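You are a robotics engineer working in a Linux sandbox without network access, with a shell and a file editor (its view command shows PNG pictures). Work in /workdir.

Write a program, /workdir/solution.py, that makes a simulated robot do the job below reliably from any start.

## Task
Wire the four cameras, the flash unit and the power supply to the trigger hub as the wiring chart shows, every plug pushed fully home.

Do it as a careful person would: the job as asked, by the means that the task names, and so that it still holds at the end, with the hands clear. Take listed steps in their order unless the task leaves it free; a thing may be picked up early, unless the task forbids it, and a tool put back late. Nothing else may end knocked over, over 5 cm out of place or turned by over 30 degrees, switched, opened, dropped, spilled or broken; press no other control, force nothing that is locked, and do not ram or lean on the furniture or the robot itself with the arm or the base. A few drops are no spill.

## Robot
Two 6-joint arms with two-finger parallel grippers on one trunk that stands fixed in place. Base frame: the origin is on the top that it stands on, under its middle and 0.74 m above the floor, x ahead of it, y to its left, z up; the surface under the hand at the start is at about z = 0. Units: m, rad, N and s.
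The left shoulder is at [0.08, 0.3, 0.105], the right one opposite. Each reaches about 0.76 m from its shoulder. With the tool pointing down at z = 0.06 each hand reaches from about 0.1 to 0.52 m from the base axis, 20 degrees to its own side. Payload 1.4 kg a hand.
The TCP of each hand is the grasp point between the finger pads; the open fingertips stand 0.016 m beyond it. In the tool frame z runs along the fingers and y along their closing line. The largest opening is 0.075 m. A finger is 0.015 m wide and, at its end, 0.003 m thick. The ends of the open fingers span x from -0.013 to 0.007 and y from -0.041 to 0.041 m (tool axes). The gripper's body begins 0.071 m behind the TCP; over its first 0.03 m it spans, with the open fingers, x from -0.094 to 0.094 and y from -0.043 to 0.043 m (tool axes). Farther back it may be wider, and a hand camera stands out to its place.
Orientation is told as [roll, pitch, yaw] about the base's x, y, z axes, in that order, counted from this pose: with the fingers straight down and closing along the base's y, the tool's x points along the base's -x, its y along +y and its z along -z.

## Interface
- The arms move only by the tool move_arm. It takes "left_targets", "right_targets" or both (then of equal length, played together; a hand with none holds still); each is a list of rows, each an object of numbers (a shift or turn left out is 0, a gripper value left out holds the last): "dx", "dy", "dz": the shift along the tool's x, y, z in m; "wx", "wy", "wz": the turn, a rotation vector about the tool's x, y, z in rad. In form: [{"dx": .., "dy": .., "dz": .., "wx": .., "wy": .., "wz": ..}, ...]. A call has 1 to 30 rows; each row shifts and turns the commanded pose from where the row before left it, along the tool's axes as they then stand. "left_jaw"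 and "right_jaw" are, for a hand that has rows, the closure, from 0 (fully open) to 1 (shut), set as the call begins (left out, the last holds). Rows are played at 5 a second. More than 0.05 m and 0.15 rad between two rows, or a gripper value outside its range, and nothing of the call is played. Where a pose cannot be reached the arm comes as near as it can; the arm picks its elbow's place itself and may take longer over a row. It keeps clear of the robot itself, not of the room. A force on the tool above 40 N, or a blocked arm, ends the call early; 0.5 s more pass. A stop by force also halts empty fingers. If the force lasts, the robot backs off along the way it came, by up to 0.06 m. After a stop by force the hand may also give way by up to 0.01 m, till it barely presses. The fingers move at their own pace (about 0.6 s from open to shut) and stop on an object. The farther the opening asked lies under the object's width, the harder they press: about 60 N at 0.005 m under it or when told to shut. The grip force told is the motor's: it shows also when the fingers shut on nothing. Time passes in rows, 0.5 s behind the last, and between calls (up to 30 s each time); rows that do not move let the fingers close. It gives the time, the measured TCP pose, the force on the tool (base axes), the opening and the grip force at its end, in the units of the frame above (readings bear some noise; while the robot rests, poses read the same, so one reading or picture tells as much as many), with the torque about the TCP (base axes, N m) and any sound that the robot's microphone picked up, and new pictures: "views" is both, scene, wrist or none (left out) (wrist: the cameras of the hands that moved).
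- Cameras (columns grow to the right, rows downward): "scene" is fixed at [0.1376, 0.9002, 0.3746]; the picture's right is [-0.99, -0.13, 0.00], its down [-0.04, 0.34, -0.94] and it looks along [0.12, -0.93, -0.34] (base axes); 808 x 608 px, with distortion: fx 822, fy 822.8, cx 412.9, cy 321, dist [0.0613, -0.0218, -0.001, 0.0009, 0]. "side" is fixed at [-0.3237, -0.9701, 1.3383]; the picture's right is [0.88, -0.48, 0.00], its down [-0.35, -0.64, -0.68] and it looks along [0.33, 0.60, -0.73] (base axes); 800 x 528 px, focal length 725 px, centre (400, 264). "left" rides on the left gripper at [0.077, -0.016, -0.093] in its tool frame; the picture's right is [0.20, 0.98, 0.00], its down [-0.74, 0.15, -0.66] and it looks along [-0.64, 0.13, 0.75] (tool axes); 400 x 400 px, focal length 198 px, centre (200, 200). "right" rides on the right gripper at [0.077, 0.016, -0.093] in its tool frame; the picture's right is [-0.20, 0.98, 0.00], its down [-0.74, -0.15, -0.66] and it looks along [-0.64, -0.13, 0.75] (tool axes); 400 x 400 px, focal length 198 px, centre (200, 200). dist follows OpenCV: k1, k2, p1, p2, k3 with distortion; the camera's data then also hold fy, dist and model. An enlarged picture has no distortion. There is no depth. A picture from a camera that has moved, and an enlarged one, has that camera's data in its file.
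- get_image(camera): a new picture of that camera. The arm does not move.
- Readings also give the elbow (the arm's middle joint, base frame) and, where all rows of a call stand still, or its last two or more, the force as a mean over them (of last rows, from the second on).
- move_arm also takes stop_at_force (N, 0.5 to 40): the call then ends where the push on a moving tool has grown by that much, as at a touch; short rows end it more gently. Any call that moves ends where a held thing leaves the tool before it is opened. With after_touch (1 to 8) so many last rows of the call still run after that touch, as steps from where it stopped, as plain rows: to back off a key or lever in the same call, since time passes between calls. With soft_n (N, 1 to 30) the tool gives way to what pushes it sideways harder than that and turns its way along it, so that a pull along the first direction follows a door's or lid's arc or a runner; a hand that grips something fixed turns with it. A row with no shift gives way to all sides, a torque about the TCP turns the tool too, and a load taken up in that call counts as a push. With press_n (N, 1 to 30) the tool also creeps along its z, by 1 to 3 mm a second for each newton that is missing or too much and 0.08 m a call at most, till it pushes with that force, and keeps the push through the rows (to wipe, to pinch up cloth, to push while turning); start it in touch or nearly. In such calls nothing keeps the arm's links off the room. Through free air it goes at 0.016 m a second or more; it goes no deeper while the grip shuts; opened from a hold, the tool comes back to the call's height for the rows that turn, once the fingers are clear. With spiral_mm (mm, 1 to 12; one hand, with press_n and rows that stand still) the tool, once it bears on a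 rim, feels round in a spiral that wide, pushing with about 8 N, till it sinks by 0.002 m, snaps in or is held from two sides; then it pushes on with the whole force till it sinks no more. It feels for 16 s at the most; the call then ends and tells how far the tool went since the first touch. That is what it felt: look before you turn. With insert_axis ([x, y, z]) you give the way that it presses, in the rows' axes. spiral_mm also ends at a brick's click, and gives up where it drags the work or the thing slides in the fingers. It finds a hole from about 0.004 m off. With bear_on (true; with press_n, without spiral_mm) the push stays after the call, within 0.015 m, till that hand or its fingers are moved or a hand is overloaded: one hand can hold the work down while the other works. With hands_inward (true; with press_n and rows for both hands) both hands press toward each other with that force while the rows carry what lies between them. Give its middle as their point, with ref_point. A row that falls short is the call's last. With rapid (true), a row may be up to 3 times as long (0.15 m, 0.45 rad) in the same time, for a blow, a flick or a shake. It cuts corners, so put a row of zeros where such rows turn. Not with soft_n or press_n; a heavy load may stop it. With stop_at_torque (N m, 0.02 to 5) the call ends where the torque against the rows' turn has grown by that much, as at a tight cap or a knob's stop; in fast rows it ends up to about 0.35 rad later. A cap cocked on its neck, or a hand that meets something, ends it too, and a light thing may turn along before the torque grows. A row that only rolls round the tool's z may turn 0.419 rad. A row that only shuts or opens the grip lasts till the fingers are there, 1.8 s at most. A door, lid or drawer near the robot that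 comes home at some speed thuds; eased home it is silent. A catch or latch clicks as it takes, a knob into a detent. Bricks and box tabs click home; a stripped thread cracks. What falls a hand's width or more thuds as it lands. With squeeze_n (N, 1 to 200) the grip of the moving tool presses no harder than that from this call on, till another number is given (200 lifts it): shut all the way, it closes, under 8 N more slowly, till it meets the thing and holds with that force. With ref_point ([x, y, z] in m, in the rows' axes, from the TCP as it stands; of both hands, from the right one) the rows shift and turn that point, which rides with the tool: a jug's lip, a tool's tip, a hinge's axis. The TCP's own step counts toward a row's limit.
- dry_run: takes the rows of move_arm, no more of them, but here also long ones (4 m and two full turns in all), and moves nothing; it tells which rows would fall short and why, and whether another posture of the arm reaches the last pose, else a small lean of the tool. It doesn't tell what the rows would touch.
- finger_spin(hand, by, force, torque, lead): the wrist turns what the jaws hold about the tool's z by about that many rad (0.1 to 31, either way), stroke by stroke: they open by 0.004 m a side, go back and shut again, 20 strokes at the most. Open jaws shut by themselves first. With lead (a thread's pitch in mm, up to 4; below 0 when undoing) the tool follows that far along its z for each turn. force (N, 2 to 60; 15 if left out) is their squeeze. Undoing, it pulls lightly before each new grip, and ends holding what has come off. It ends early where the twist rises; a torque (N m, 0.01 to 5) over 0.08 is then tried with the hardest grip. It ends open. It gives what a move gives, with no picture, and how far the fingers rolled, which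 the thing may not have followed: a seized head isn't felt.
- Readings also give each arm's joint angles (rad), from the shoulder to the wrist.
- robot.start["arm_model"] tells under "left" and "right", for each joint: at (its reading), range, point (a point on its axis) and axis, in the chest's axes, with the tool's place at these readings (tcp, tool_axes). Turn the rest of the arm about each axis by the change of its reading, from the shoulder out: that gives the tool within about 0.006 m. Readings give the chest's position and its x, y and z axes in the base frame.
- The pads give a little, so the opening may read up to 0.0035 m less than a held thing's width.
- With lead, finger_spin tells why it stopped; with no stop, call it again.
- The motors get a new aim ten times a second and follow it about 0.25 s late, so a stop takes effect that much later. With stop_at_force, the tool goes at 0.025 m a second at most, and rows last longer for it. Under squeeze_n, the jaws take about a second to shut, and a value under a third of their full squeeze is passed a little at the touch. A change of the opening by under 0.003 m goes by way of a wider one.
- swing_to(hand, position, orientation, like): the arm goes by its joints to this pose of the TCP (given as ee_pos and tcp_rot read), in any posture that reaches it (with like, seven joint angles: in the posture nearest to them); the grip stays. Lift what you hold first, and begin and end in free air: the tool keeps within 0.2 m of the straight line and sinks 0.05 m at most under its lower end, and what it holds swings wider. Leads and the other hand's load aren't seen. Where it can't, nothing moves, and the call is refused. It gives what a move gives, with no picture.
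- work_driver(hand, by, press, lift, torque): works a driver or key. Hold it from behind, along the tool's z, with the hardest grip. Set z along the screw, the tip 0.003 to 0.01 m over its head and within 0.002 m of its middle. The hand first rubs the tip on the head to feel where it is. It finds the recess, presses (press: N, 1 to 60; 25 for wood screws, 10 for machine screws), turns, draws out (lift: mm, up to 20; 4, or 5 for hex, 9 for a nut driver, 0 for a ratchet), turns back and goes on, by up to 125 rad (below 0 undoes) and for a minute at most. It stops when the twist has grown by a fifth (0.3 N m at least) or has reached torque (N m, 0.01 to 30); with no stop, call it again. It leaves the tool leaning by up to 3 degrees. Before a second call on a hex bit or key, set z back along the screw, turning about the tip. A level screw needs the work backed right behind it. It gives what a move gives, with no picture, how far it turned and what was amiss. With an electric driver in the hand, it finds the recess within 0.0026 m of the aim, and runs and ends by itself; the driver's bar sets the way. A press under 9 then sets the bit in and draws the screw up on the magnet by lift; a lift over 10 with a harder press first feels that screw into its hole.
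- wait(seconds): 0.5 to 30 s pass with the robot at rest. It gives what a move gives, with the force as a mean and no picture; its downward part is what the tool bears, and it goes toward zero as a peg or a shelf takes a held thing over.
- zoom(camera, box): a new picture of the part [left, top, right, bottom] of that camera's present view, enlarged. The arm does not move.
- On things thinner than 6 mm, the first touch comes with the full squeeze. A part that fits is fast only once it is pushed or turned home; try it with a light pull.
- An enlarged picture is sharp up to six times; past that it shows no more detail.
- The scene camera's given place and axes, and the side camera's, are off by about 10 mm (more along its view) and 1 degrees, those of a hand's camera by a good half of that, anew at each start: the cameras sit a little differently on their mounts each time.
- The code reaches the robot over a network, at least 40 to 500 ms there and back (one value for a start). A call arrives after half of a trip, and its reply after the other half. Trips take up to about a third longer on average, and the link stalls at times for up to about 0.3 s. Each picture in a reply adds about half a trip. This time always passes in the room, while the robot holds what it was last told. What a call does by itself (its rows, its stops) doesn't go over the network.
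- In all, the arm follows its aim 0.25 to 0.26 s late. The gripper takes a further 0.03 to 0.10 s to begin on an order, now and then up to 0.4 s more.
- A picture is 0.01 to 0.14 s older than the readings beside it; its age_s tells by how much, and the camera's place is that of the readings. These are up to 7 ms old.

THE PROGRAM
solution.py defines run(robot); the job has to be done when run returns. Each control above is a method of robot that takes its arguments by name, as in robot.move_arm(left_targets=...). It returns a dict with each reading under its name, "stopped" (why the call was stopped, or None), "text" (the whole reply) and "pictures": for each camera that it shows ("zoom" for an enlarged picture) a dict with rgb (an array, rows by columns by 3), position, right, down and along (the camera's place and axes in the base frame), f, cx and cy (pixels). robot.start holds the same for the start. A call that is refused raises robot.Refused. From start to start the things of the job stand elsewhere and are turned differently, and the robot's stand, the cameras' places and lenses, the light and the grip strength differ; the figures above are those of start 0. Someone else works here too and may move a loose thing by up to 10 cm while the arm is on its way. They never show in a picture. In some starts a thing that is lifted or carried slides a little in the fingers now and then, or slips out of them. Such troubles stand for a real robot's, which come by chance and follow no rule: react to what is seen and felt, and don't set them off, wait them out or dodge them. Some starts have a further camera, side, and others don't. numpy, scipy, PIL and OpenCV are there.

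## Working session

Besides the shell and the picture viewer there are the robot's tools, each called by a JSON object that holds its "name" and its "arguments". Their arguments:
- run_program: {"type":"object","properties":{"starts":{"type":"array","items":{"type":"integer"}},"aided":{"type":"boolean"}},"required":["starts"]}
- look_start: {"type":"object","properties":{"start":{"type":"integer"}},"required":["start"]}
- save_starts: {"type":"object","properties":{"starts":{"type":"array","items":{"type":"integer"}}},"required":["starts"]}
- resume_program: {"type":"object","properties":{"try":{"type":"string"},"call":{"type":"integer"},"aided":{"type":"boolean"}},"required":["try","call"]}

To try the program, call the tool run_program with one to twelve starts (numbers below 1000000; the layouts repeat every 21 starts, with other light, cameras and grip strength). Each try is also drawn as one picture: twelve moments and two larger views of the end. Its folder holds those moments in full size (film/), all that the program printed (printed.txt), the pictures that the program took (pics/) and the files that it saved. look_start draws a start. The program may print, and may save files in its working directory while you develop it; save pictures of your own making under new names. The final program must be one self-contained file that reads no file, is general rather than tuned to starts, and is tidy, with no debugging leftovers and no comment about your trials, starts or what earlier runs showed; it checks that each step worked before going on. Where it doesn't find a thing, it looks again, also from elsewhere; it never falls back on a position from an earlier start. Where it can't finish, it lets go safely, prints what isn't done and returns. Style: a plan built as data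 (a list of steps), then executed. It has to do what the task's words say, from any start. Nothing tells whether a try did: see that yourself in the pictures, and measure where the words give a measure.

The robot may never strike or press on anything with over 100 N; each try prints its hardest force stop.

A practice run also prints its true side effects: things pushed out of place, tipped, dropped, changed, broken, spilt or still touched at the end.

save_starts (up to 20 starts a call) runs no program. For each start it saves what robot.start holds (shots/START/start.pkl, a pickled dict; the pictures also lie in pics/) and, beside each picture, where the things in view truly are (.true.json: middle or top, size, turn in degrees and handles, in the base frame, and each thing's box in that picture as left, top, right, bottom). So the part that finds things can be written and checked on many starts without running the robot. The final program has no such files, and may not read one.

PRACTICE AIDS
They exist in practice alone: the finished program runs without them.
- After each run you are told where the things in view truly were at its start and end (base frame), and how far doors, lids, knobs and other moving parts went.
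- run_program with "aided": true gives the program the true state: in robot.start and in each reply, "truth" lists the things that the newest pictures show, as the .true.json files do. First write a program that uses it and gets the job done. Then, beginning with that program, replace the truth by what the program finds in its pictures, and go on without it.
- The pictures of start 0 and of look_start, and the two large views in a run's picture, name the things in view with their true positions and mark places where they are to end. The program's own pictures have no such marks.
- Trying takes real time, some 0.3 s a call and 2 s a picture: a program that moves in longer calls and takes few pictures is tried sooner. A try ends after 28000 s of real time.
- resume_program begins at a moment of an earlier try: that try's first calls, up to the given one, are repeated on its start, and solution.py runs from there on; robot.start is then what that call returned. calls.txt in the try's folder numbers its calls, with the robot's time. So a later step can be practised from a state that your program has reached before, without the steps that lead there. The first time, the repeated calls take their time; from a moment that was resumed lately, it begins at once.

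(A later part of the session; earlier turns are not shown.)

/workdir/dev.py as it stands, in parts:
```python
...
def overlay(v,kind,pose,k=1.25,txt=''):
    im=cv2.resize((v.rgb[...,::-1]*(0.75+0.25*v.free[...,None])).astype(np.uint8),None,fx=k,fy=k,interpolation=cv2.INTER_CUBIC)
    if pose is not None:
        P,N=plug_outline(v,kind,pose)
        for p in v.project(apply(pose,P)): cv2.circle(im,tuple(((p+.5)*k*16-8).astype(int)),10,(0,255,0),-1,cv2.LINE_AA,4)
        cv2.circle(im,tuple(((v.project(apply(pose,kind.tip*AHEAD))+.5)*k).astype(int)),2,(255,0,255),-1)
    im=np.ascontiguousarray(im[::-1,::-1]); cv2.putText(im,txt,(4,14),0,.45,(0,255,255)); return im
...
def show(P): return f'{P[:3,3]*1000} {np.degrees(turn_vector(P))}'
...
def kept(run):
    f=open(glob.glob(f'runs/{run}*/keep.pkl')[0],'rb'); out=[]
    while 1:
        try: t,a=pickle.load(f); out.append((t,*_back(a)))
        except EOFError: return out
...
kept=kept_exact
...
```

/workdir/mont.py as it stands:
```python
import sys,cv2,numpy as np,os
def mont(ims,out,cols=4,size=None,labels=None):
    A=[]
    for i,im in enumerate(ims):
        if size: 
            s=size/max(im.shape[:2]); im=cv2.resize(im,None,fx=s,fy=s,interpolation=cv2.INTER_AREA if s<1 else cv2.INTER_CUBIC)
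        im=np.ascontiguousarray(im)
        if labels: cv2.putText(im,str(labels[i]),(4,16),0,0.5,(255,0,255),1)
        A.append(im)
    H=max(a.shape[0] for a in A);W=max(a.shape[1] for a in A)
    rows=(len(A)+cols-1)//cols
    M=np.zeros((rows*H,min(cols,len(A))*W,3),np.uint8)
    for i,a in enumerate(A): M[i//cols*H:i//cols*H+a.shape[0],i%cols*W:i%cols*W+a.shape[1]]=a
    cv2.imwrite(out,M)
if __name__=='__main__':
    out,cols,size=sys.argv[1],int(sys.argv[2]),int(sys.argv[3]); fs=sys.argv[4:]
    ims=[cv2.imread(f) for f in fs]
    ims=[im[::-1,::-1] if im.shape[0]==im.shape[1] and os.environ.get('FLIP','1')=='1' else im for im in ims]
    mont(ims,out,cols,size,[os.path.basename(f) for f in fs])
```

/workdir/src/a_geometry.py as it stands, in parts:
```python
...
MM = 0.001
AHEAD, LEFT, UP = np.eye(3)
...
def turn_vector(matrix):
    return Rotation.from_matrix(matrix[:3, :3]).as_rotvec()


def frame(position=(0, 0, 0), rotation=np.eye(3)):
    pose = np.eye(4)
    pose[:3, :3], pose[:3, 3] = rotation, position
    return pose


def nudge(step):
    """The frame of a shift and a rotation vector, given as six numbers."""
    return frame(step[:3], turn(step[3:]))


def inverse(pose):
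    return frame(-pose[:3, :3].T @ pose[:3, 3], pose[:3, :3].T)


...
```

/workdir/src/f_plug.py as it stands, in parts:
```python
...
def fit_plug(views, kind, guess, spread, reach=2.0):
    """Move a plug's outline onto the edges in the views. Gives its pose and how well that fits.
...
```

```bash
cd /workdir && for s in 133 109 65 71; do echo == $s; grep -E "HOOK|seat|regrip|PRESSED|TROUBLE|RELAY" runs/037_start$s/dbg.txt | grep -v "no hand" | cut -c1-130 | head -48; done
```

```text
== 133
HOOK CAM 4 4.6 0.2 0.004 [-4.6 -2.2  0.3] [-0.4  0.2 11.2]
   first seat [-1.1 -2.8 -0.9] [ 0.   0.1 -0.2] 0.34
   seat [ -1.  -57.9  50.9] [-5.6 -1.7  0.8] [-0.2  1.8  9.4] 0.0 0.91
   regrip [-5.6 -1.7  0.7] [0.  1.8 9.4] 15.8
   PRESSED again [-0.9 -1.   0.6] True
   seat [ -1.  -57.9  50.9] [-0.4 -0.3  0.2] [-0.4 -0.9 -0. ] 0 0.92
HOOK camera 3 from the left 4.0 -0.2 0.005 [-3.5  1.4 -0. ] [  0.3  -0.2 -11.3]
   first seat [-1.6  0.3  0.3] [ -0.1  -2.  -10.4] 0.71
   seat [  -1.  -164.5   50.7] [-4.   0.6  0.2] [  0.6  -0.3 -10.8] 0.0 0.89
   regrip [-4.   0.6  0.1] [  0.   -0.3 -10.8] 16.0
   PRESSED again [-0.2 -0.6  0.1] True
   seat [  -1.  -164.5   50.7] [-0.   0.5  0.6] [ 0.1 -0.   0.2] 0 0.91
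HOOK the flash's SYNC 7.7 0.1 0.003 [-7.7 -1.3  0.2] [-0.1  0.7  5.3]
   first seat [-3.1 -2.7 -1.7] [ 0.3 -1.1  1.3] 0.42
   seat [  -1.  -298.    49.3] [-7.5 -2.2 -0.2] [-0.2 -1.8  2.2] 0.0 0.75
   regrip [-7.  -2.3 -0.3] [ 0.  -1.8  2.2] 10.8
   PRESSED again [2.7 0.2 0.3] True
   seat [  -1.  -298.    49.3] [ 1.1 -1.7  0.2] [-0.2  1.  -0.2] 0 0.73
HOOK FLASH 6.2 -0.25 0.004 [-5.5  2.4 -0.2] [ -0.1   0.5 -14. ]
   first seat [-5.  -1.1 -2. ] [ 0.1 -2.4  0.8] 0.97
   seat [ -1.  -99.2  50.3] [-5.  -1.1 -2. ] [ 0.1 -2.4  0.8] 0.0 0.97
   regrip [-4.9 -1.  -1. ] [ 0.  -2.4  0.8] 11.2
   PRESSED again [ 1.8 -0.9 -2.5] True
   seat [ -1.  -99.2  50.3] [ 0.3 -0.5 -0. ] [0.  0.7 0.4] 0 0.99
HOOK camera 4 from the left 4.3 0.2 0.005 [-5.  -0.5  0.2] [ 0.3  0.2 11.4]
   first seat [-4.1 -0.9  2.2] [-0.  -3.8  7.8] 0.7
   seat [  -1.  -227.5   50.5] [-4.7 -1.3  0.8] [-0.1  0.6  7. ] 0.0 0.81
   regrip [-4.7 -1.2  0.8] [0.  0.6 7. ] 15.9
   PRESSED again [1.7 1.5 2.5] True
   seat [  -1.  -227.5   50.5] [0.2 0.9 0.5] [-0.2 -0.2  0.1] 0 0.85
HOOK CAM 3 4.1 -0.2 0.003 [-4.6  2.5 -0. ] [  0.4   0.4 -11. ]
   first seat [-3.1  0.8  0.6] [ 0.2 -3.9 -8.4] 0.79
   seat [ -1.  -19.9  51.1] [-4.1  0.8 -0.2] [ 0.4  0.7 -8.8] 0.0 0.9
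   regrip [-4.1  0.8 -0.2] [ 0.   0.8 -8.8] 15.7
   PRESSED again [-1.3 -0.3 -0.3] True
   seat [ -1.  -19.9  51.1] [0.  0.  0.1] [-0.1  0.5  0.6] 0 0.93
RELAY data [-122.5   85.     5.5] 15 -> [-95.   97.5   5.5] 16 left -0.5 0.026 0.0 camera 2 from the left
RELAY data [-101.3   91.2    5.5] 15 -> [-95.  116.2   5.5] 21 left -0.5 0.026 0.0 camera 2 from the left
HOOK CAM 1 3.6 0.1 0.004 [-4.6 -0.6  0. ] [-0.   0.2  5.6]
   seat [-1.  60.9 49. ] [ 0.5  0.5 -2.7] [ 0.3 -2.4  2.2] 0.0 0.54
HOOK camera 1 from the left 5.4 -0.25 0.005 [-5.   1.9  0. ] [  0.1   0.2 -14. ]
   first seat [ 0.6  1.2 -3.6] [-0.5 -2.8  6.8] 0.44
   seat [ -1.  226.7  50.1] [-1.3  1.7 -1.1] [  1.8 -20.6   9.1] 0.0 0.64
   regrip [-1.3  1.7 -1. ] [ 0.  -8.6  9.1] 0.3
   first seat [ 0.8  1.  -3.7] [-0.2 -2.7  7.4] 0.48
   seat [ -1.  226.7  50.1] [-1.4  1.2 -1.1] [  1.9 -20.5   9.3] 0.0 0.64
   regrip [-1.4  1.2 -1. ] [ 0.  -8.6  9.3] 0.0
   first seat [ 0.5  0.9 -4. ] [-0.4 -2.6  7.5] 0.49
== 109
RELAY data [-128.8 -150.     5.5] 5 -> [-132.5 -125.     5.5] 12 left -0.5 0.026 0.0 CAM 3
TROUBLE the left arm stopped: stopped in row 8 (left hand): the held thing left the tool; the commanded pose is now the measured o
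HOOK CAM 4 4.1 0.2 0.004 [-5.  -1.6 -0.1] [-0.2  0.3 11. ]
   first seat [ 0.1 -0.1 -1.5] [-0.2  2.1  5. ] 0.69
   seat [ -1.  -59.7  50.7] [-5.5 -0.5 -0.1] [-0.3 -4.1  5.3] 0.0 0.89
   regrip [-5.5 -0.5 -0.1] [ 0.  -4.1  5.3] 15.7
   PRESSED again [-1.2  0.8  1.1] True
   first seat [-1.5  0.6  0.5] [-0.1 -2.  -0.8] 0.9
   seat [ -1.  -59.7  50.7] [-1.5  0.6  0.5] [-0.1 -2.  -0.8] 0 0.9
   regrip [-1.5  0.6  0.4] [ 0.  -2.  -0.8] 15.9
   PRESSED again [0.6 0.9 0.8] False
   seat [ -1.  -59.7  50.7] [-0.7  0.2  0.4] [-0.3  0.5 -0.9] 0 0.91
RELAY data [-38.8 200.    5.5] -10 -> [-57.5 225.    5.5] -4 left -0.5 0.026 0.0 camera 1 from the left
RELAY data [-50.  133.7   5.5] -10 -> [-57.5 108.7   5.5] -17 left -0.5 0.026 0.0 CAM 1
HOOK CAM 2 4.8 -0.2 0.005 [-4.7  0.6  0.1] [  0.2   0.  -11.4]
   first seat [ 1.   0.1 -2. ] [-0.3 -2.1  4.7] 0.55
   seat [-1.  19.7 50.7] [-1.7  0.7 -0.5] [  1.2 -16.7   7.4] 0.0 0.65
   regrip [-1.7  0.7 -0.5] [ 0.  -8.6  7.3] 16.1
   PRESSED again [-1.2 -0.7  2. ] False
   first seat [-0.3  0.9 -0.8] [0.  0.5 0.8] 0.24
   seat [-1.  19.7 50.7] [-0.3  0.9 -0.8] [0.  0.5 0.8] 0 0.24
   regrip [0. 0. 0.] [0. 0. 0.] 0.0
   first seat [-0.3  1.  -1. ] [0.  0.8 1. ] 0.24
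   seat [-1.  19.7 50.7] [-0.3  1.  -1. ] [0.  0.8 1. ] 0 0.24
   regrip [0. 0. 0.] [0. 0. 0.] 0.0
TROUBLE the plug has come out of CAM 2
HOOK CAM 2 3.7 0.1 0.003 [-4.3 -0.8 -0.2] [-0.2  0.2  5.6]
   first seat [-3.7 -0.3  0.5] [-0.4 -2.   5.5] 0.82
   seat [-1.  20.6 50.3] [-4.6 -0.3  0.8] [-0.4 -0.6  5.6] 0.0 0.89
   regrip [-4.7 -0.3  0.7] [ 0.  -0.6  5.6] 15.8
   PRESSED again [2.1 0.4 1.1] True
   seat [-1.  20.6 50.3] [-0.1  0.6  0.6] [-0.1  0.3 -0.5] 0 0.92
HOOK camera 3 from the left 4.2 -0.25 0.004 [-3.9  0.8  0.3] [ -0.1   0.  -14.4]
   first seat [-0.9  2.7 -0.7] [-0.2 -0.2 -0.2] 0.38
   seat [  -1.  -164.    50.3] [-5.6  1.8  1.1] [ -0.5   0.5 -13.3] 0.0 0.88
   regrip [-5.7  1.7  1. ] [  0.    0.6 -13.3] 16.2
   PRESSED again [-0.3 -0.1  1.3] True
   seat [  -1.  -164.    50.3] [-1.2 -0.3 -0.2] [-0.  -0.6 -0.6] 0 0.92
RELAY data [-120.    91.2    5.5] 45 -> [-120.   128.7    5.5] 46 left -0.5 0.026 0.0 camera 2 from the left
RELAY power [-138.8  195.     6. ] -30 -> [-195.  195.    6.] -38 left -0.5 0.026 0.0 POWER
HOOK CAM 1 3.6 0.2 0.005 [-4.1 -1.1 -0.2] [ 0.  -0.1 11.2]
   first seat [-1.7  1.  -0.1] [-0.1 -2.1 -0.5] 0.66
   seat [-1.  60.1 50.7] [-5.2  1.1  0.2] [ 0.1 -1.5  0.3] 0.0 0.89
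   regrip [-5.2  1.1  0.2] [ 0.  -1.5  0.3] 16.0
   PRESSED again [-0.5 -0.6 -0.2] True
   seat [-1.  60.1 50.7] [-0.5  0.3  0.4] [ 0.2 -0.8 -0.7] 0 0.91
HOOK camera 1 from the left 5.2 -0.2 0.003 [-5.6  1.5 -0.1] [  0.1   0.2 -11.2]
   first seat [ 1.4 -0.  -2.5] [-0.3 -2.4  5.6] 0.42
== 65
HOOK camera 2 from the left 4.1 0.2 0.004 [-4.3 -0.5  0.1] [-0.1  0.4 11.4]
   first seat [-1.7 -0.5  0. ] [ 0.4 -0.8  3.5] 0.57
   seat [ -1.  164.6  50.1] [-5.6 -0.5  0.3] [-0.1 -0.5  4.8] 0.0 0.77
   regrip [-5.6 -0.5  0.3] [ 0.  -0.5  4.8] 15.9
   PRESSED again [2.2 0.6 0.6] True
   seat [ -1.  164.6  50.1] [0.2 1.1 0.6] [0.2 0.2 0.1] 0 0.81
HOOK CAM 2 5.0 -0.2 0.005 [-4.5  1.8 -0.1] [ -0.2  -0.4 -11.1]
   first seat [ 1.   1.7 -1.8] [ 0.  -0.2 -8.4] 0.52
   seat [-1.  19.7 50. ] [-6.4  2.4 -1.6] [ -0.5 -16.9 -14.8] 0.0 0.85
   regrip [-6.4  2.4 -1. ] [  0.   -8.6 -14.7] 15.8
   PRESSED again [-1.3  0.1  2.1] True
   first seat [-1.4  0.3 -0.2] [ 0.6 -2.9 -1.7] 0.9
   seat [-1.  19.7 50. ] [-1.4  0.3 -0.2] [ 0.6 -2.9 -1.7] 0 0.9
   regrip [-1.4  0.3 -0.2] [ 0.  -2.9 -1.7] 15.8
   PRESSED again [-0.   0.5 -0.2] False
   seat [-1.  19.7 50. ] [0.  0.4 0.2] [ 0.6 -1.1 -0.5] 0 0.92
HOOK CAM 4 5.3 0.1 0.003 [-5.8 -0.7  0.1] [-0.3  0.5  6. ]
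   seat [ -1.  -59.5  50.4] [ 0.5  0.1 -3.2] [-1.4 -2.4 -0.4] 0.0 0.55
HOOK camera 3 from the left 5.2 -0.25 0.004 [-4.9  2.5 -0.2] [  0.2   0.3 -14.2]
   first seat [ 0.4  0.  -2.9] [ 0.2 -2.3 -8.3] 0.6
   seat [  -1.  -165.    50.7] [-6.7  1.1 -2.5] [  1.4 -20.   -8.6] 0.0 0.93
   regrip [-6.7  1.1 -1. ] [ 0.  -8.6 -8.7] 0.3
   first seat [ 0.9 -0.1 -3.5] [-0.  -2.7 -6.9] 0.54
   seat [  -1.  -165.    50.7] [-1.6 -0.2 -0.7] [ -2.3 -18.8  -8.2] 0.0 0.68
   regrip [-1.6 -0.2 -0.7] [ 0.  -8.6 -8.2] 0.0
   first seat [ 1.3 -0.9 -3.6] [-0.2 -2.9 -6.2] 0.53
   seat [  -1.  -165.    50.7] [-1.  -0.9 -1. ] [ -2.5 -21.   -7.2] 0.0 0.68
   regrip [-0.9 -0.9 -1. ] [ 0.  -8.6 -7.3] 0.0
TROUBLE the plug has come out of camera 3 from the left
TROUBLE the plug is no longer where it was seen
HOOK camera 3 from the left 5.1 0.2 0.005 [-5.5 -1.7 -0. ] [ 0.   0.3 11.4]
   first seat [-0.2  0.5 -2.3] [-0.3 -1.7 -2.9] 0.63
   seat [  -1.  -164.5   50.4] [-7.1  0.8 -2.2] [ -1.2 -16.5  -2.6] 0.0 0.91
   regrip [-7.   0.8 -1. ] [ 0.  -8.6 -2.6] 15.9
   PRESSED again [-1.2 -0.5  0.2] False
   first seat [-2.2 -0.2  0.2] [-0.3 -3.7 -0.2] 0.89
   seat [  -1.  -164.5   50.4] [-2.2 -0.2  0.2] [-0.3 -3.7 -0.2] 0 0.89
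   regrip [-2.2 -0.2  0.2] [ 0.  -3.7 -0.2] 15.9
   PRESSED again [ 1.  -0.3  2.1] True
   seat [  -1.  -164.5   50.4] [ 0.4 -0.5  0.9] [-0.4 -1.2 -0.2] 0 0.93
HOOK CAM 3 4.4 -0.2 0.003 [-4.   1.9 -0.3] [ -0.    0.4 -11.4]
   first seat [ 0.2  0.1 -3.9] [-0.2 -2.6  3.9] 0.55
   seat [ -1.  -19.9  50.7] [-1.3  0.2 -0.9] [  1.  -19.2   4.4] 0.0 0.62
   regrip [-1.3  0.2 -0.9] [ 0.  -8.6  4.5] 16.0
   PRESSED again [-0.2 -0.6  2.8] False
   first seat [-0.8  1.8 -0.9] [ 0.  -0.6  5.3] 0.23
   seat [ -1.  -19.9  50.7] [-0.8  1.8 -0.9] [ 0.  -0.6  5.3] 0 0.23
   regrip [0. 0. 0.] [0. 0. 0.] 0.0
== 71
RELAY data [-53.8 138.7   5.5] 5 -> [-82.5 113.7   5.5] -1 left -0.5 0.026 0.0 CAM 1
HOOK camera 2 from the left 5.0 0.2 0.004 [-5. -2. -0.] [-0.3  0.1 11.1]
   first seat [-0.8 -1.1  0.1] [ 0.2 -0.3  7.1] 0.57
   seat [ -1.  165.8  50.3] [-5.2 -1.4  0.4] [-0.2 -0.3  8.4] 0.0 0.78
   regrip [-5.2 -1.4  0.4] [ 0.  -0.3  8.4] 15.6
   PRESSED again [1.1 0.2 0.4] True
   seat [ -1.  165.8  50.3] [ 0.1 -0.3  0.6] [-0.1  0.5 -0. ] 0 0.8
HOOK CAM 2 3.3 -0.2 0.005 [-3.3  1.  -0.3] [ -0.1  -0.2 -11.4]
   first seat [0.4 2.4 0.2] [0.5 0.4 1.4] 0.36
   seat [-1.  21.3 50.1] [-5.8  1.3  1.4] [ -0.3   1.4 -13.2] 0.0 0.91
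   regrip [-5.8  1.2  1. ] [  0.    1.4 -13.2] 15.6
   PRESSED again [-1.6 -1.3  1.1] True
   seat [-1.  21.3 50.1] [ 0.5 -0.   0.6] [ 0.4 -1.   0.5] 0 0.92
HOOK CAM 4 4.9 0.1 0.003 [-4.5 -1.2 -0. ] [-0.1  0.2  5.7]
   first seat [-4.5 -1.   0.3] [0.2 0.  5.5] 0.9
   seat [ -1.  -59.1  52. ] [-4.5 -1.   0.3] [0.2 0.  5.5] 0.0 0.9
   regrip [-4.5 -1.   0.2] [0.  0.  5.5] 15.8
   PRESSED again [ 1.  -1.   0.7] True
   seat [ -1.  -59.1  52. ] [-0.2 -0.1  0.2] [0.1 0.6 0.4] 0 0.93
HOOK camera 3 from the left 5.2 -0.25 0.004 [-5.4  3.1  0.2] [  0.3   0.2 -14. ]
   first seat [ 0.1 -0.5 -2.2] [  0.2  -1.8 -10.8] 0.61
   seat [  -1.  -165.2   51.6] [-6.7  0.9 -2.2] [  1.9 -17.9 -10.9] 0.0 0.92
   regrip [-6.6  0.9 -1. ] [  0.   -8.6 -10.9] 15.5
TROUBLE the right arm stopped: stopped in row 12 (right hand): the arm was blocked; the commanded pose is now the measured one
HOOK CAM 3 5.0 0.2 0.005 [-5.7 -0.9 -0. ] [ 0.4  0.2 11.3]
   first seat [ 0.8  1.3 -3.3] [ 1.2 -2.4 -3.3] 0.47
   seat [ -1.  -19.6  50.2] [-1.9  0.6 -0.6] [  2.3 -19.   -7.1] 0.0 0.6
   regrip [0. 0. 0.] [0. 0. 0.] 0.0
   first seat [ 1.   2.2 -3. ] [ 1.1 -2.5 -3.3] 0.46
   seat [ -1.  -19.6  50.2] [-1.   1.6 -0.5] [  3.2 -18.9  -6.6] 0.0 0.59
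   regrip [0. 0. 0.] [0. 0. 0.] 0.0
   first seat [ 0.5  1.1 -3.9] [ 1.1 -2.3 -3.5] 0.46
   seat [ -1.  -19.6  50.2] [-2.4  0.4 -0.8] [  2.3 -19.5  -7.1] 0.0 0.61
   regrip [-2.4  0.4 -0.8] [ 0.  -8.6 -7.2] 0.0
TROUBLE the plug has come out of CAM 3
HOOK camera 4 from the left 4.5 -0.2 0.003 [-3.6  0.3 -0.2] [  0.2   0.3 -11.2]
   first seat [-1.6 -0.1  0.4] [  0.   -1.9 -10.5] 0.67
   seat [  -1.  -226.7   51.3] [-3.9  0.2  0.2] [ -0.    0.  -10.9] 0.0 0.86
   regrip [-3.9  0.2  0.2] [  0.    0.1 -10.9] 15.8
   PRESSED again [ 1.5 -1.2  0.4] True
   seat [  -1.  -226.7   51.3] [ 0.6 -0.5  0.3] [-0.1  0.3 -0.3] 0 0.89
RELAY data [-22.5 -46.3   5.5] 30 -> [ -82.5 -133.8    5.5] 26 right -0.5 0.076 0 CAM 3
HOOK CAM 3 4.7 0.1 0.004 [-5.2 -0.7  0.3] [0.1 0.4 5.9]
   first seat [-4.5 -1.   0.4] [0.1 0.9 5.2] 0.91
   seat [ -1.  -19.8  51.7] [-4.5 -1.   0.4] [0.1 0.9 5.2] 0.0 0.91
   regrip [-4.5 -1.   0.4] [0.  0.8 5.2] 15.7
   PRESSED again [ 2.2 -0.4  1.2] True
   seat [ -1.  -19.8  51.7] [-0.4 -0.1  0.1] [0.2 0.8 0.2] 0 0.93
```

```bash
cd /workdir && cat u44.py
```

```text
from dev import *
out=[]
for spec in sys.argv[1:]:
    run,idx=spec.split(':'); K=kept(run)
    for i in map(int,idx.split(',')):
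        e=K[i]; im=overlay(e[1],e[2],e[3],0.95,f'{run[4:]} {i} {e[0]}'); out.append((255*(im/255)**0.65).astype(np.uint8))
mont(out,'v/a.png',4)
```

```bash
cd /workdir && cat > u73.py <<'EOF'
from dev import *
import re
out=[]
PIV=[(1,0),(5,0),(5,-0.2),(7,-0.35),(8,-0.5),(8,-0.65)]
for s in (133,109,65,71):
    run=f'037_start{s}'; K=kept(run); L=[l for l in open(f'runs/{run}/dbg.txt') if l.startswith('   seat')]
    S=[(i,e) for i,e in enumerate(K) if e[0]=='seat']
    assert len(S)==len(L)
    for (i,e),l in zip(S,L):
        n=list(map(float,re.findall(r'-?\d+\.?\d*',l))); 
        if n[-1]>0.7 and n[7]>-12: continue
        seat=frame(np.array(n[:3])/1000); v,kind=e[1],e[2]
        F=[fit_plug([v],kind,seat@nudge([0,0,0,0,t,y])@frame(-o*MM*AHEAD),(0.002,0.001,0.001,0.05,0.1,0.08))+((o,t,y),) for o,t in PIV for y in (-0.3,-0.15,0,0.15,0.3)]
        F.sort(key=lambda f:-f[1]); print(s,i,'was',n[-1],n[7],'now',round(F[0][1],2),show(inverse(seat)@F[0][0]),F[0][2],[ (round(f[1],2),round(np.degrees(turn_vector(f[0])[1]))) for f in F[1:4]])
        out.append(overlay(v,kind,F[0][0],0.7,f'{s} {i} {F[0][1]:.2f}'))
rm=out[::max(1,len(out)//24)][:24]
mont([(255*(im/255)**0.65).astype(np.uint8) for im in rm],'v/a.png',6)
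EOF
rm -f v/a.png; python u73.py
```

```text
133 70 was 0.54 -2.4 now 0.91 [-6.47  0.4  -2.71] [  2.   -22.39   2.12] (7, -0.35, 0.3) [(0.91, -22), (0.91, -23), (0.9, -24)]
133 79 was 0.64 -20.6 now 0.92 [-6.7   0.68 -3.92] [  1.3  -30.88   8.49] (8, -0.5, 0.3) [(0.91, -36), (0.91, -37), (0.91, -36)]
133 80 was 0.64 -20.5 now 0.92 [-6.76  0.17 -3.95] [  1.4  -30.75   8.62] (8, -0.5, 0.3) [(0.92, -37), (0.91, -36), (0.91, -31)]
133 81 was 0.65 -19.5 now 0.92 [-5.78  0.06 -4.28] [ -2.53 -37.14   6.78] (8, -0.65, 0) [(0.91, -30), (0.91, -30), (0.91, -36)]
133 125 was 0.27 7.7 now 0.28 [-4.38  0.96 -1.36] [ -1.6    7.76 -14.22] (1, 0, -0.3) [(0.25, -13), (0.25, -6), (0.24, -9)]
133 126 was 0.24 -0.7 now 0.29 [-5.7   0.83 -0.79] [ -1.42   8.8  -13.2 ] (5, 0, -0.3) [(0.27, 6), (0.25, -2), (0.23, -11)]
133 127 was 0.24 -0.6 now 0.29 [-5.32  0.64 -0.74] [ -1.37   8.89 -12.68] (5, 0, -0.3) [(0.28, 7), (0.24, -3), (0.23, -4)]
133 138 was 0.49 -2.3 now 0.87 [-6.58  1.97 -4.96] [  2.21 -37.88  -4.41] (8, -0.65, 0) [(0.87, -37), (0.86, -30), (0.86, -39)]
133 147 was 0.31 6.7 now 0.32 [-5.43  1.94 -0.41] [ -1.22   5.87 -13.39] (5, 0, -0.3) [(0.31, 4), (0.27, -2), (0.27, -3)]
133 148 was 0.32 8.3 now 0.32 [-5.7   1.18 -0.75] [ -0.86   7.02 -12.44] (5, 0, -0.3) [(0.3, 9), (0.29, 2), (0.27, 0)]
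133 149 was 0.31 7.2 now 0.33 [-5.81  1.69 -0.59] [ -1.24   6.26 -13.21] (5, 0, -0.3) [(0.31, 4), (0.29, 2), (0.27, -3)]
133 157 was 0.63 -20.6 now 0.87 [-7.89  2.03 -4.85] [  1.79 -30.97  -7.68] (8, -0.5, -0.15) [(0.86, -29), (0.86, -34), (0.86, -33)]
133 158 was 0.63 -18.8 now 0.88 [-8.22  0.94 -4.63] [  4.15 -27.32  -6.22] (8, -0.5, 0.15) [(0.88, -30), (0.87, -29), (0.87, -34)]
133 159 was 0.64 -20.0 now 0.88 [-8.04  1.4  -4.53] [  4.32 -27.51  -6.15] (8, -0.5, 0.15) [(0.87, -30), (0.87, -29), (0.87, -34)]
133 167 was 0.19 -0.4 now 0.23 [-5.46  0.59  0.91] [ 0.3  -8.96 -1.03] (5, 0, 0) [(0.23, -15), (0.22, -11), (0.21, -12)]
133 168 was 0.2 -4.5 now 0.25 [-4.22  1.02 -0.12] [  0.03 -13.25  -0.77] (5, -0.2, 0) [(0.24, -11), (0.24, -7), (0.23, -9)]
133 169 was 0.25 -15.7 now 0.24 [-4.36  0.3  -0.11] [  0.29 -13.91  -0.95] (5, -0.2, 0) [(0.24, -10), (0.23, -8), (0.23, -12)]
109 33 was 0.65 -16.7 now 0.86 [-6.95 -0.34 -2.4 ] [ -1.43 -19.24   6.29] (7, -0.35, 0) [(0.86, -19), (0.86, -19), (0.85, -20)]
109 34 was 0.24 0.5 now 0.26 [-6.03 -0.61 -1.49] [  1.21 -12.13   5.86] (5, -0.2, 0.15) [(0.26, -12), (0.24, 3), (0.24, -18)]
109 35 was 0.24 0.8 now 0.25 [-6.24 -0.58 -1.54] [  1.29 -12.43   5.78] (5, -0.2, 0.15) [(0.25, 4), (0.25, -13), (0.23, -18)]
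109 76 was 0.63 -19.7 now 0.89 [-7.11 -0.48 -4.03] [ -0.18 -29.57   8.76] (8, -0.5, 0.15) [(0.89, -30), (0.89, -30), (0.89, -30)]
109 77 was 0.63 -18.9 now 0.89 [-6.94  0.08 -3.91] [ -0.4  -29.58   8.69] (8, -0.5, 0.15) [(0.89, -35), (0.89, -35), (0.88, -30)]
109 78 was 0.63 -19.7 now 0.89 [-6.65 -0.95 -3.76] [ -0.13 -29.47   8.87] (8, -0.5, 0.15) [(0.89, -35), (0.89, -35), (0.89, -29)]
109 89 was 0.89 -20.0 now 0.9 [-5.72 -1.68 -2.94] [ -1.77 -26.44   7.14] (8, -0.5, 0) [(0.89, -23), (0.89, -22), (0.89, -26)]
109 100 was 0.21 0.3 now 0.26 [-6.12  1.7  -0.47] [ -0.86   2.34 -13.2 ] (5, 0, -0.3) [(0.25, -8), (0.24, -14), (0.24, -2)]
109 101 was 0.26 1.7 now 0.26 [-6.06  1.49 -0.51] [ -0.44   1.26 -11.88] (5, 0, -0.3) [(0.25, 1), (0.24, -16), (0.24, -3)]
109 102 was 0.21 0.3 now 0.25 [-4.69  0.4  -1.05] [-0.3  -8.4  -1.02] (5, -0.2, 0) [(0.25, 2), (0.24, -1), (0.24, -2)]
109 111 was 0.23 0.2 now 0.25 [-6.92  1.46 -1.14] [ -0.88   6.46 -14.65] (5, 0, -0.3) [(0.24, 2), (0.23, 1), (0.23, 1)]
109 112 was 0.23 0.1 now 0.24 [-7.88  1.92 -0.58] [ -1.38   0.69 -14.55] (5, 0, -0.15) [(0.24, 1), (0.24, 5), (0.21, 1)]
109 113 was 0.23 0.1 now 0.24 [-7.12  1.63 -1.15] [ -0.59   4.79 -15.19] (5, 0, -0.3) [(0.23, 1), (0.23, 0), (0.22, 0)]
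109 126 was 0.23 0.1 now 0.25 [-7.38  2.01 -1.1 ] [ -1.17   3.13 -16.54] (5, 0, -0.3) [(0.24, 0), (0.24, -1), (0.21, -1)]
109 127 was 0.23 0.1 now 0.25 [-1.41  0.91  0.27] [ -2.34   2.84 -20.03] (1, 0, -0.3) [(0.25, 5), (0.25, 4), (0.23, 0)]
109 128 was 0.23 0.0 now 0.25 [-1.86  1.16  0.18] [ -2.31   2.06 -20.35] (1, 0, -0.3) [(0.24, 6), (0.24, 0), (0.23, -5)]
109 137 was 0.52 -12.1 now 0.76 [-7.01 -2.43 -1.66] [ -2.94 -14.07  25.19] (7, -0.35, 0.15) [(0.76, -15), (0.71, -17), (0.7, -18)]
109 138 was 0.22 0.2 now 0.25 [-7.05  1.71 -1.07] [ -0.66   4.76 -14.44] (5, 0, -0.3) [(0.25, 5), (0.24, 4), (0.24, 2)]
109 139 was 0.23 0.1 now 0.25 [-7.08  1.63 -1.13] [ -1.03   4.91 -14.58] (5, 0, -0.3) [(0.24, 2), (0.23, 1), (0.23, 1)]
109 149 was 0.23 0.1 now 0.24 [-2.73  0.02  0.71] [ -1.24   4.19 -17.94] (5, 0, -0.3) [(0.24, 7), (0.24, 2), (0.23, -10)]
109 150 was 0.23 0.0 now 0.24 [-8.16  1.5  -1.1 ] [ -0.71   6.09 -11.92] (5, 0, -0.15) [(0.24, 1), (0.23, 5), (0.23, -10)]
109 151 was 0.22 0.1 now 0.25 [-6.16  1.47 -1.29] [ -0.22 -11.08 -10.8 ] (5, -0.2, -0.15) [(0.23, 5), (0.23, 2), (0.23, -16)]
109 163 was 0.23 -0.0 now 0.25 [-1.38  0.65  0.09] [ -1.93   5.32 -20.26] (1, 0, -0.3) [(0.24, 1), (0.24, 2), (0.22, -7)]
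109 164 was 0.24 -0.1 now 0.26 [-2.9   0.68  0.79] [ -1.75   5.23 -18.09] (5, 0, -0.3) [(0.26, 2), (0.25, 5), (0.25, 1)]
109 165 was 0.23 -0.1 now 0.25 [-2.81  0.2   0.65] [ -1.37   5.48 -17.92] (5, 0, -0.3) [(0.25, 0), (0.25, 3), (0.25, 5)]
109 174 was 0.23 -0.1 now 0.25 [-1.31  0.12 -0.06] [ -1.97   6.41 -19.29] (1, 0, -0.3) [(0.25, 4), (0.24, 4), (0.24, 0)]
109 175 was 0.23 -0.1 now 0.25 [-2.6  -0.04  0.67] [ -1.24   5.1  -17.91] (5, 0, -0.3) [(0.25, 5), (0.24, 6), (0.24, 1)]
109 176 was 0.24 -0.1 now 0.25 [-7.84  1.39 -1.  ] [ -0.62   4.64 -11.85] (5, 0, -0.15) [(0.24, 0), (0.24, 0), (0.24, 4)]
109 185 was 0.59 -12.2 now 0.74 [-6.55 -3.13 -1.3 ] [ -1.53 -13.59  21.2 ] (7, -0.35, 0.15) [(0.73, -15), (0.68, -17), (0.67, -18)]
109 186 was 0.22 0.1 now 0.23 [-2.49 -0.41  0.64] [ -1.     5.6  -18.13] (5, 0, -0.3) [(0.23, 0), (0.23, 6), (0.23, 5)]
109 187 was 0.22 0.1 now 0.24 [-7.55  1.18 -1.03] [ -0.42   5.57 -11.08] (5, 0, -0.15) [(0.23, 3), (0.23, 5), (0.23, 0)]
109 199 was 0.23 -0.3 now 0.27 [-5.06  1.26 -0.1 ] [ -1.8    3.28 -17.52] (5, 0, -0.3) [(0.27, 4), (0.26, 3), (0.23, -16)]
109 200 was 0.23 -0.3 now 0.27 [-5.    1.54  0.  ] [ -1.95   3.71 -17.36] (5, 0, -0.3) [(0.26, 2), (0.26, 2), (0.22, -1)]
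109 201 was 0.23 -0.3 now 0.27 [-5.03  1.42 -0.06] [ -1.77   4.35 -17.45] (5, 0, -0.3) [(0.27, 3), (0.27, 2), (0.23, -17)]
109 210 was 0.22 -0.0 now 0.26 [-1.97  1.    0.01] [ -2.6    3.27 -19.9 ] (1, 0, -0.3) [(0.25, 6), (0.24, 1), (0.22, -6)]
109 211 was 0.23 0.0 now 0.26 [-1.71  1.02  0.2 ] [ -2.51   2.83 -20.17] (1, 0, -0.3) [(0.24, 4), (0.24, 5), (0.23, 0)]
109 212 was 0.22 0.0 now 0.26 [-1.59  0.67  0.05] [ -2.17   3.92 -19.22] (1, 0, -0.3) [(0.25, 5), (0.24, 1), (0.24, 1)]
109 222 was 0.24 -0.1 now 0.25 [-1.29  1.17  0.45] [ -2.16   4.03 -20.57] (1, 0, -0.3) [(0.25, 2), (0.24, 1), (0.23, 1)]
109 223 was 0.24 -0.1 now 0.26 [-8.16  1.81 -0.89] [ -0.97   2.62 -13.83] (5, 0, -0.15) [(0.25, 5), (0.24, 0), (0.23, 5)]
109 224 was 0.24 -0.0 now 0.24 [-1.24  1.23  0.52] [ -1.99   1.94 -21.22] (1, 0, -0.3) [(0.24, 1), (0.24, -1), (0.22, 1)]
65 18 was 0.85 -16.9 now 0.86 [-6.6   2.42 -1.7 ] [  2.   -16.21 -13.63] (7, -0.35, 0) [(0.86, -19), (0.86, -17), (0.85, -20)]
65 28 was 0.55 -2.4 now 0.9 [-6.43  0.34 -2.57] [ -1.55 -21.26   2.1 ] (7, -0.35, 0) [(0.9, -20), (0.9, -19), (0.9, -25)]
65 36 was 0.93 -20.0 now 0.93 [-6.41  1.04 -2.63] [  1.71 -22.58  -8.76] (7, -0.35, 0) [(0.93, -22), (0.92, -22), (0.92, -27)]
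65 37 was 0.68 -18.8 now 0.92 [-6.21  0.8  -3.5 ] [  0.96 -29.28  -6.56] (8, -0.5, 0) [(0.92, -29), (0.92, -25), (0.92, -24)]
65 38 was 0.68 -21.0 now 0.91 [-5.8  -0.01 -4.22] [ -0.61 -36.2   -5.46] (8, -0.65, -0.15) [(0.91, -31), (0.91, -36), (0.91, -38)]
65 48 was 0.91 -16.5 now 0.91 [-6.06  0.8  -2.54] [  1.5  -23.22  -1.27] (7, -0.35, 0.15) [(0.91, -21), (0.91, -19), (0.91, -19)]
65 58 was 0.62 -19.2 now 0.89 [-7.23 -0.44 -3.04] [  0.18 -22.1    3.9 ] (7, -0.35, 0) [(0.89, -28), (0.89, -28), (0.89, -28)]
65 59 was 0.23 -0.6 now 0.25 [-7.51  0.51 -0.85] [-1.98  7.66  1.59] (5, 0, 0) [(0.24, 2), (0.24, -3), (0.23, -5)]
65 60 was 0.23 -1.1 now 0.26 [-6.63 -0.42 -0.57] [0.25 1.15 4.3 ] (5, 0, 0.15) [(0.26, -5), (0.26, 7), (0.25, -4)]
65 71 was 0.9 -21.2 now 0.9 [-6.06 -0.81 -2.72] [ -3.12 -23.79   7.12] (7, -0.35, -0.15) [(0.9, -29), (0.9, -23), (0.9, -23)]
65 72 was 0.2 -0.2 now 0.24 [-7.15 -1.38 -0.62] [1.62 0.11 7.43] (5, 0, 0.15) [(0.23, -1), (0.23, -6), (0.22, -3)]
65 73 was 0.2 -0.1 now 0.25 [-6.81 -1.06 -0.52] [ 1.05 -0.57  6.66] (5, 0, 0.15) [(0.24, -2), (0.23, -7), (0.23, -4)]
65 98 was 0.62 -21.2 now 0.89 [-5.65  0.54 -4.22] [  1.36 -36.68   9.28] (8, -0.65, 0.3) [(0.89, -36), (0.89, -37), (0.88, -31)]
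65 99 was 0.64 -21.2 now 0.9 [-6.85 -0.7  -4.03] [ -0.23 -30.59   8.81] (8, -0.5, 0.15) [(0.9, -31), (0.9, -31), (0.89, -36)]
65 100 was 0.63 -19.4 now 0.88 [-5.67 -0.53 -4.14] [ -0.68 -35.78   9.34] (8, -0.65, 0.15) [(0.88, -36), (0.87, -36), (0.87, -31)]
65 141 was 0.59 -1.5 now 0.86 [-6.69 -0.35 -2.21] [ -1.48 -18.86   0.71] (7, -0.35, 0) [(0.85, -20), (0.85, -18), (0.85, -22)]
65 142 was 0.31 -1.5 now 0.31 [-6.57 -1.04 -0.35] [ 1.41 -1.82  6.82] (5, 0, 0.15) [(0.29, -6), (0.29, -6), (0.28, -2)]
65 143 was 0.3 -3.2 now 0.3 [-6.88 -1.14 -0.4 ] [ 1.32 -3.47  7.05] (5, 0, 0.15) [(0.29, -8), (0.28, -38), (0.28, -26)]
65 151 was 0.66 -21.4 now 0.89 [-7.07  0.15 -2.69] [  2.41 -21.23  -6.01] (7, -0.35, 0) [(0.88, -21), (0.88, -20), (0.88, -22)]
65 152 was 0.67 -0.2 now 0.9 [-3.46  1.24 -0.51] [  0.21 -10.97  -2.98] (7, -0.35, 0.15) [(0.89, -11), (0.89, -9), (0.89, -11)]
65 160 was 0.85 -18.0 now 0.89 [-7.59 -0.37 -2.57] [ -2.87 -18.83   9.86] (7, -0.35, 0) [(0.88, -19), (0.88, -19), (0.87, -28)]
65 161 was 0.56 -19.7 now 0.87 [-7.03 -2.63 -4.01] [ -2.58 -27.78  24.55] (8, -0.5, 0.3) [(0.87, -27), (0.87, -22), (0.87, -31)]
65 162 was 0.54 -19.7 now 0.87 [-7.05 -2.51 -4.  ] [ -2.52 -27.77  24.52] (8, -0.5, 0.3) [(0.87, -23), (0.86, -27), (0.86, -33)]
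71 39 was 0.92 -17.9 now 0.92 [-6.36  0.91 -2.35] [  2.17 -20.68 -10.72] (7, -0.35, 0) [(0.92, -20), (0.91, -20), (0.91, -25)]
71 47 was 0.6 -19.0 now 0.89 [-7.1   1.51 -3.22] [  1.54 -24.56  -8.08] (7, -0.35, -0.15) [(0.88, -27), (0.88, -26), (0.88, -27)]
71 48 was 0.59 -18.9 now 0.87 [-6.54  2.36 -2.98] [  1.62 -25.31  -8.29] (7, -0.35, -0.15) [(0.86, -27), (0.86, -24), (0.86, -28)]
71 49 was 0.61 -19.5 now 0.91 [-7.74  1.28 -3.57] [  1.79 -24.35  -7.95] (7, -0.35, -0.15) [(0.9, -23), (0.9, -22), (0.9, -30)]
71 91 was 0.65 -0.4 now 0.67 [-3.04 -1.1   0.54] [-0.79  1.02 -0.47] (5, 0, 0) [(0.67, 1), (0.67, 1), (0.66, -1)]
71 99 was 0.83 -25.2 now 0.87 [-6.04  1.25 -3.37] [  4.86 -29.26  -6.  ] (8, -0.5, 0.15) [(0.87, -30), (0.86, -31), (0.86, -37)]
71 100 was 0.63 -24.4 now 0.88 [-6.23  1.12 -3.57] [  3.66 -29.55  -6.38] (8, -0.5, 0) [(0.88, -29), (0.87, -30), (0.87, -26)]
71 101 was 0.62 -18.6 now 0.89 [-6.64  0.68 -3.67] [  4.65 -28.15  -5.82] (8, -0.5, 0.15) [(0.89, -27), (0.88, -29), (0.88, -25)]
```

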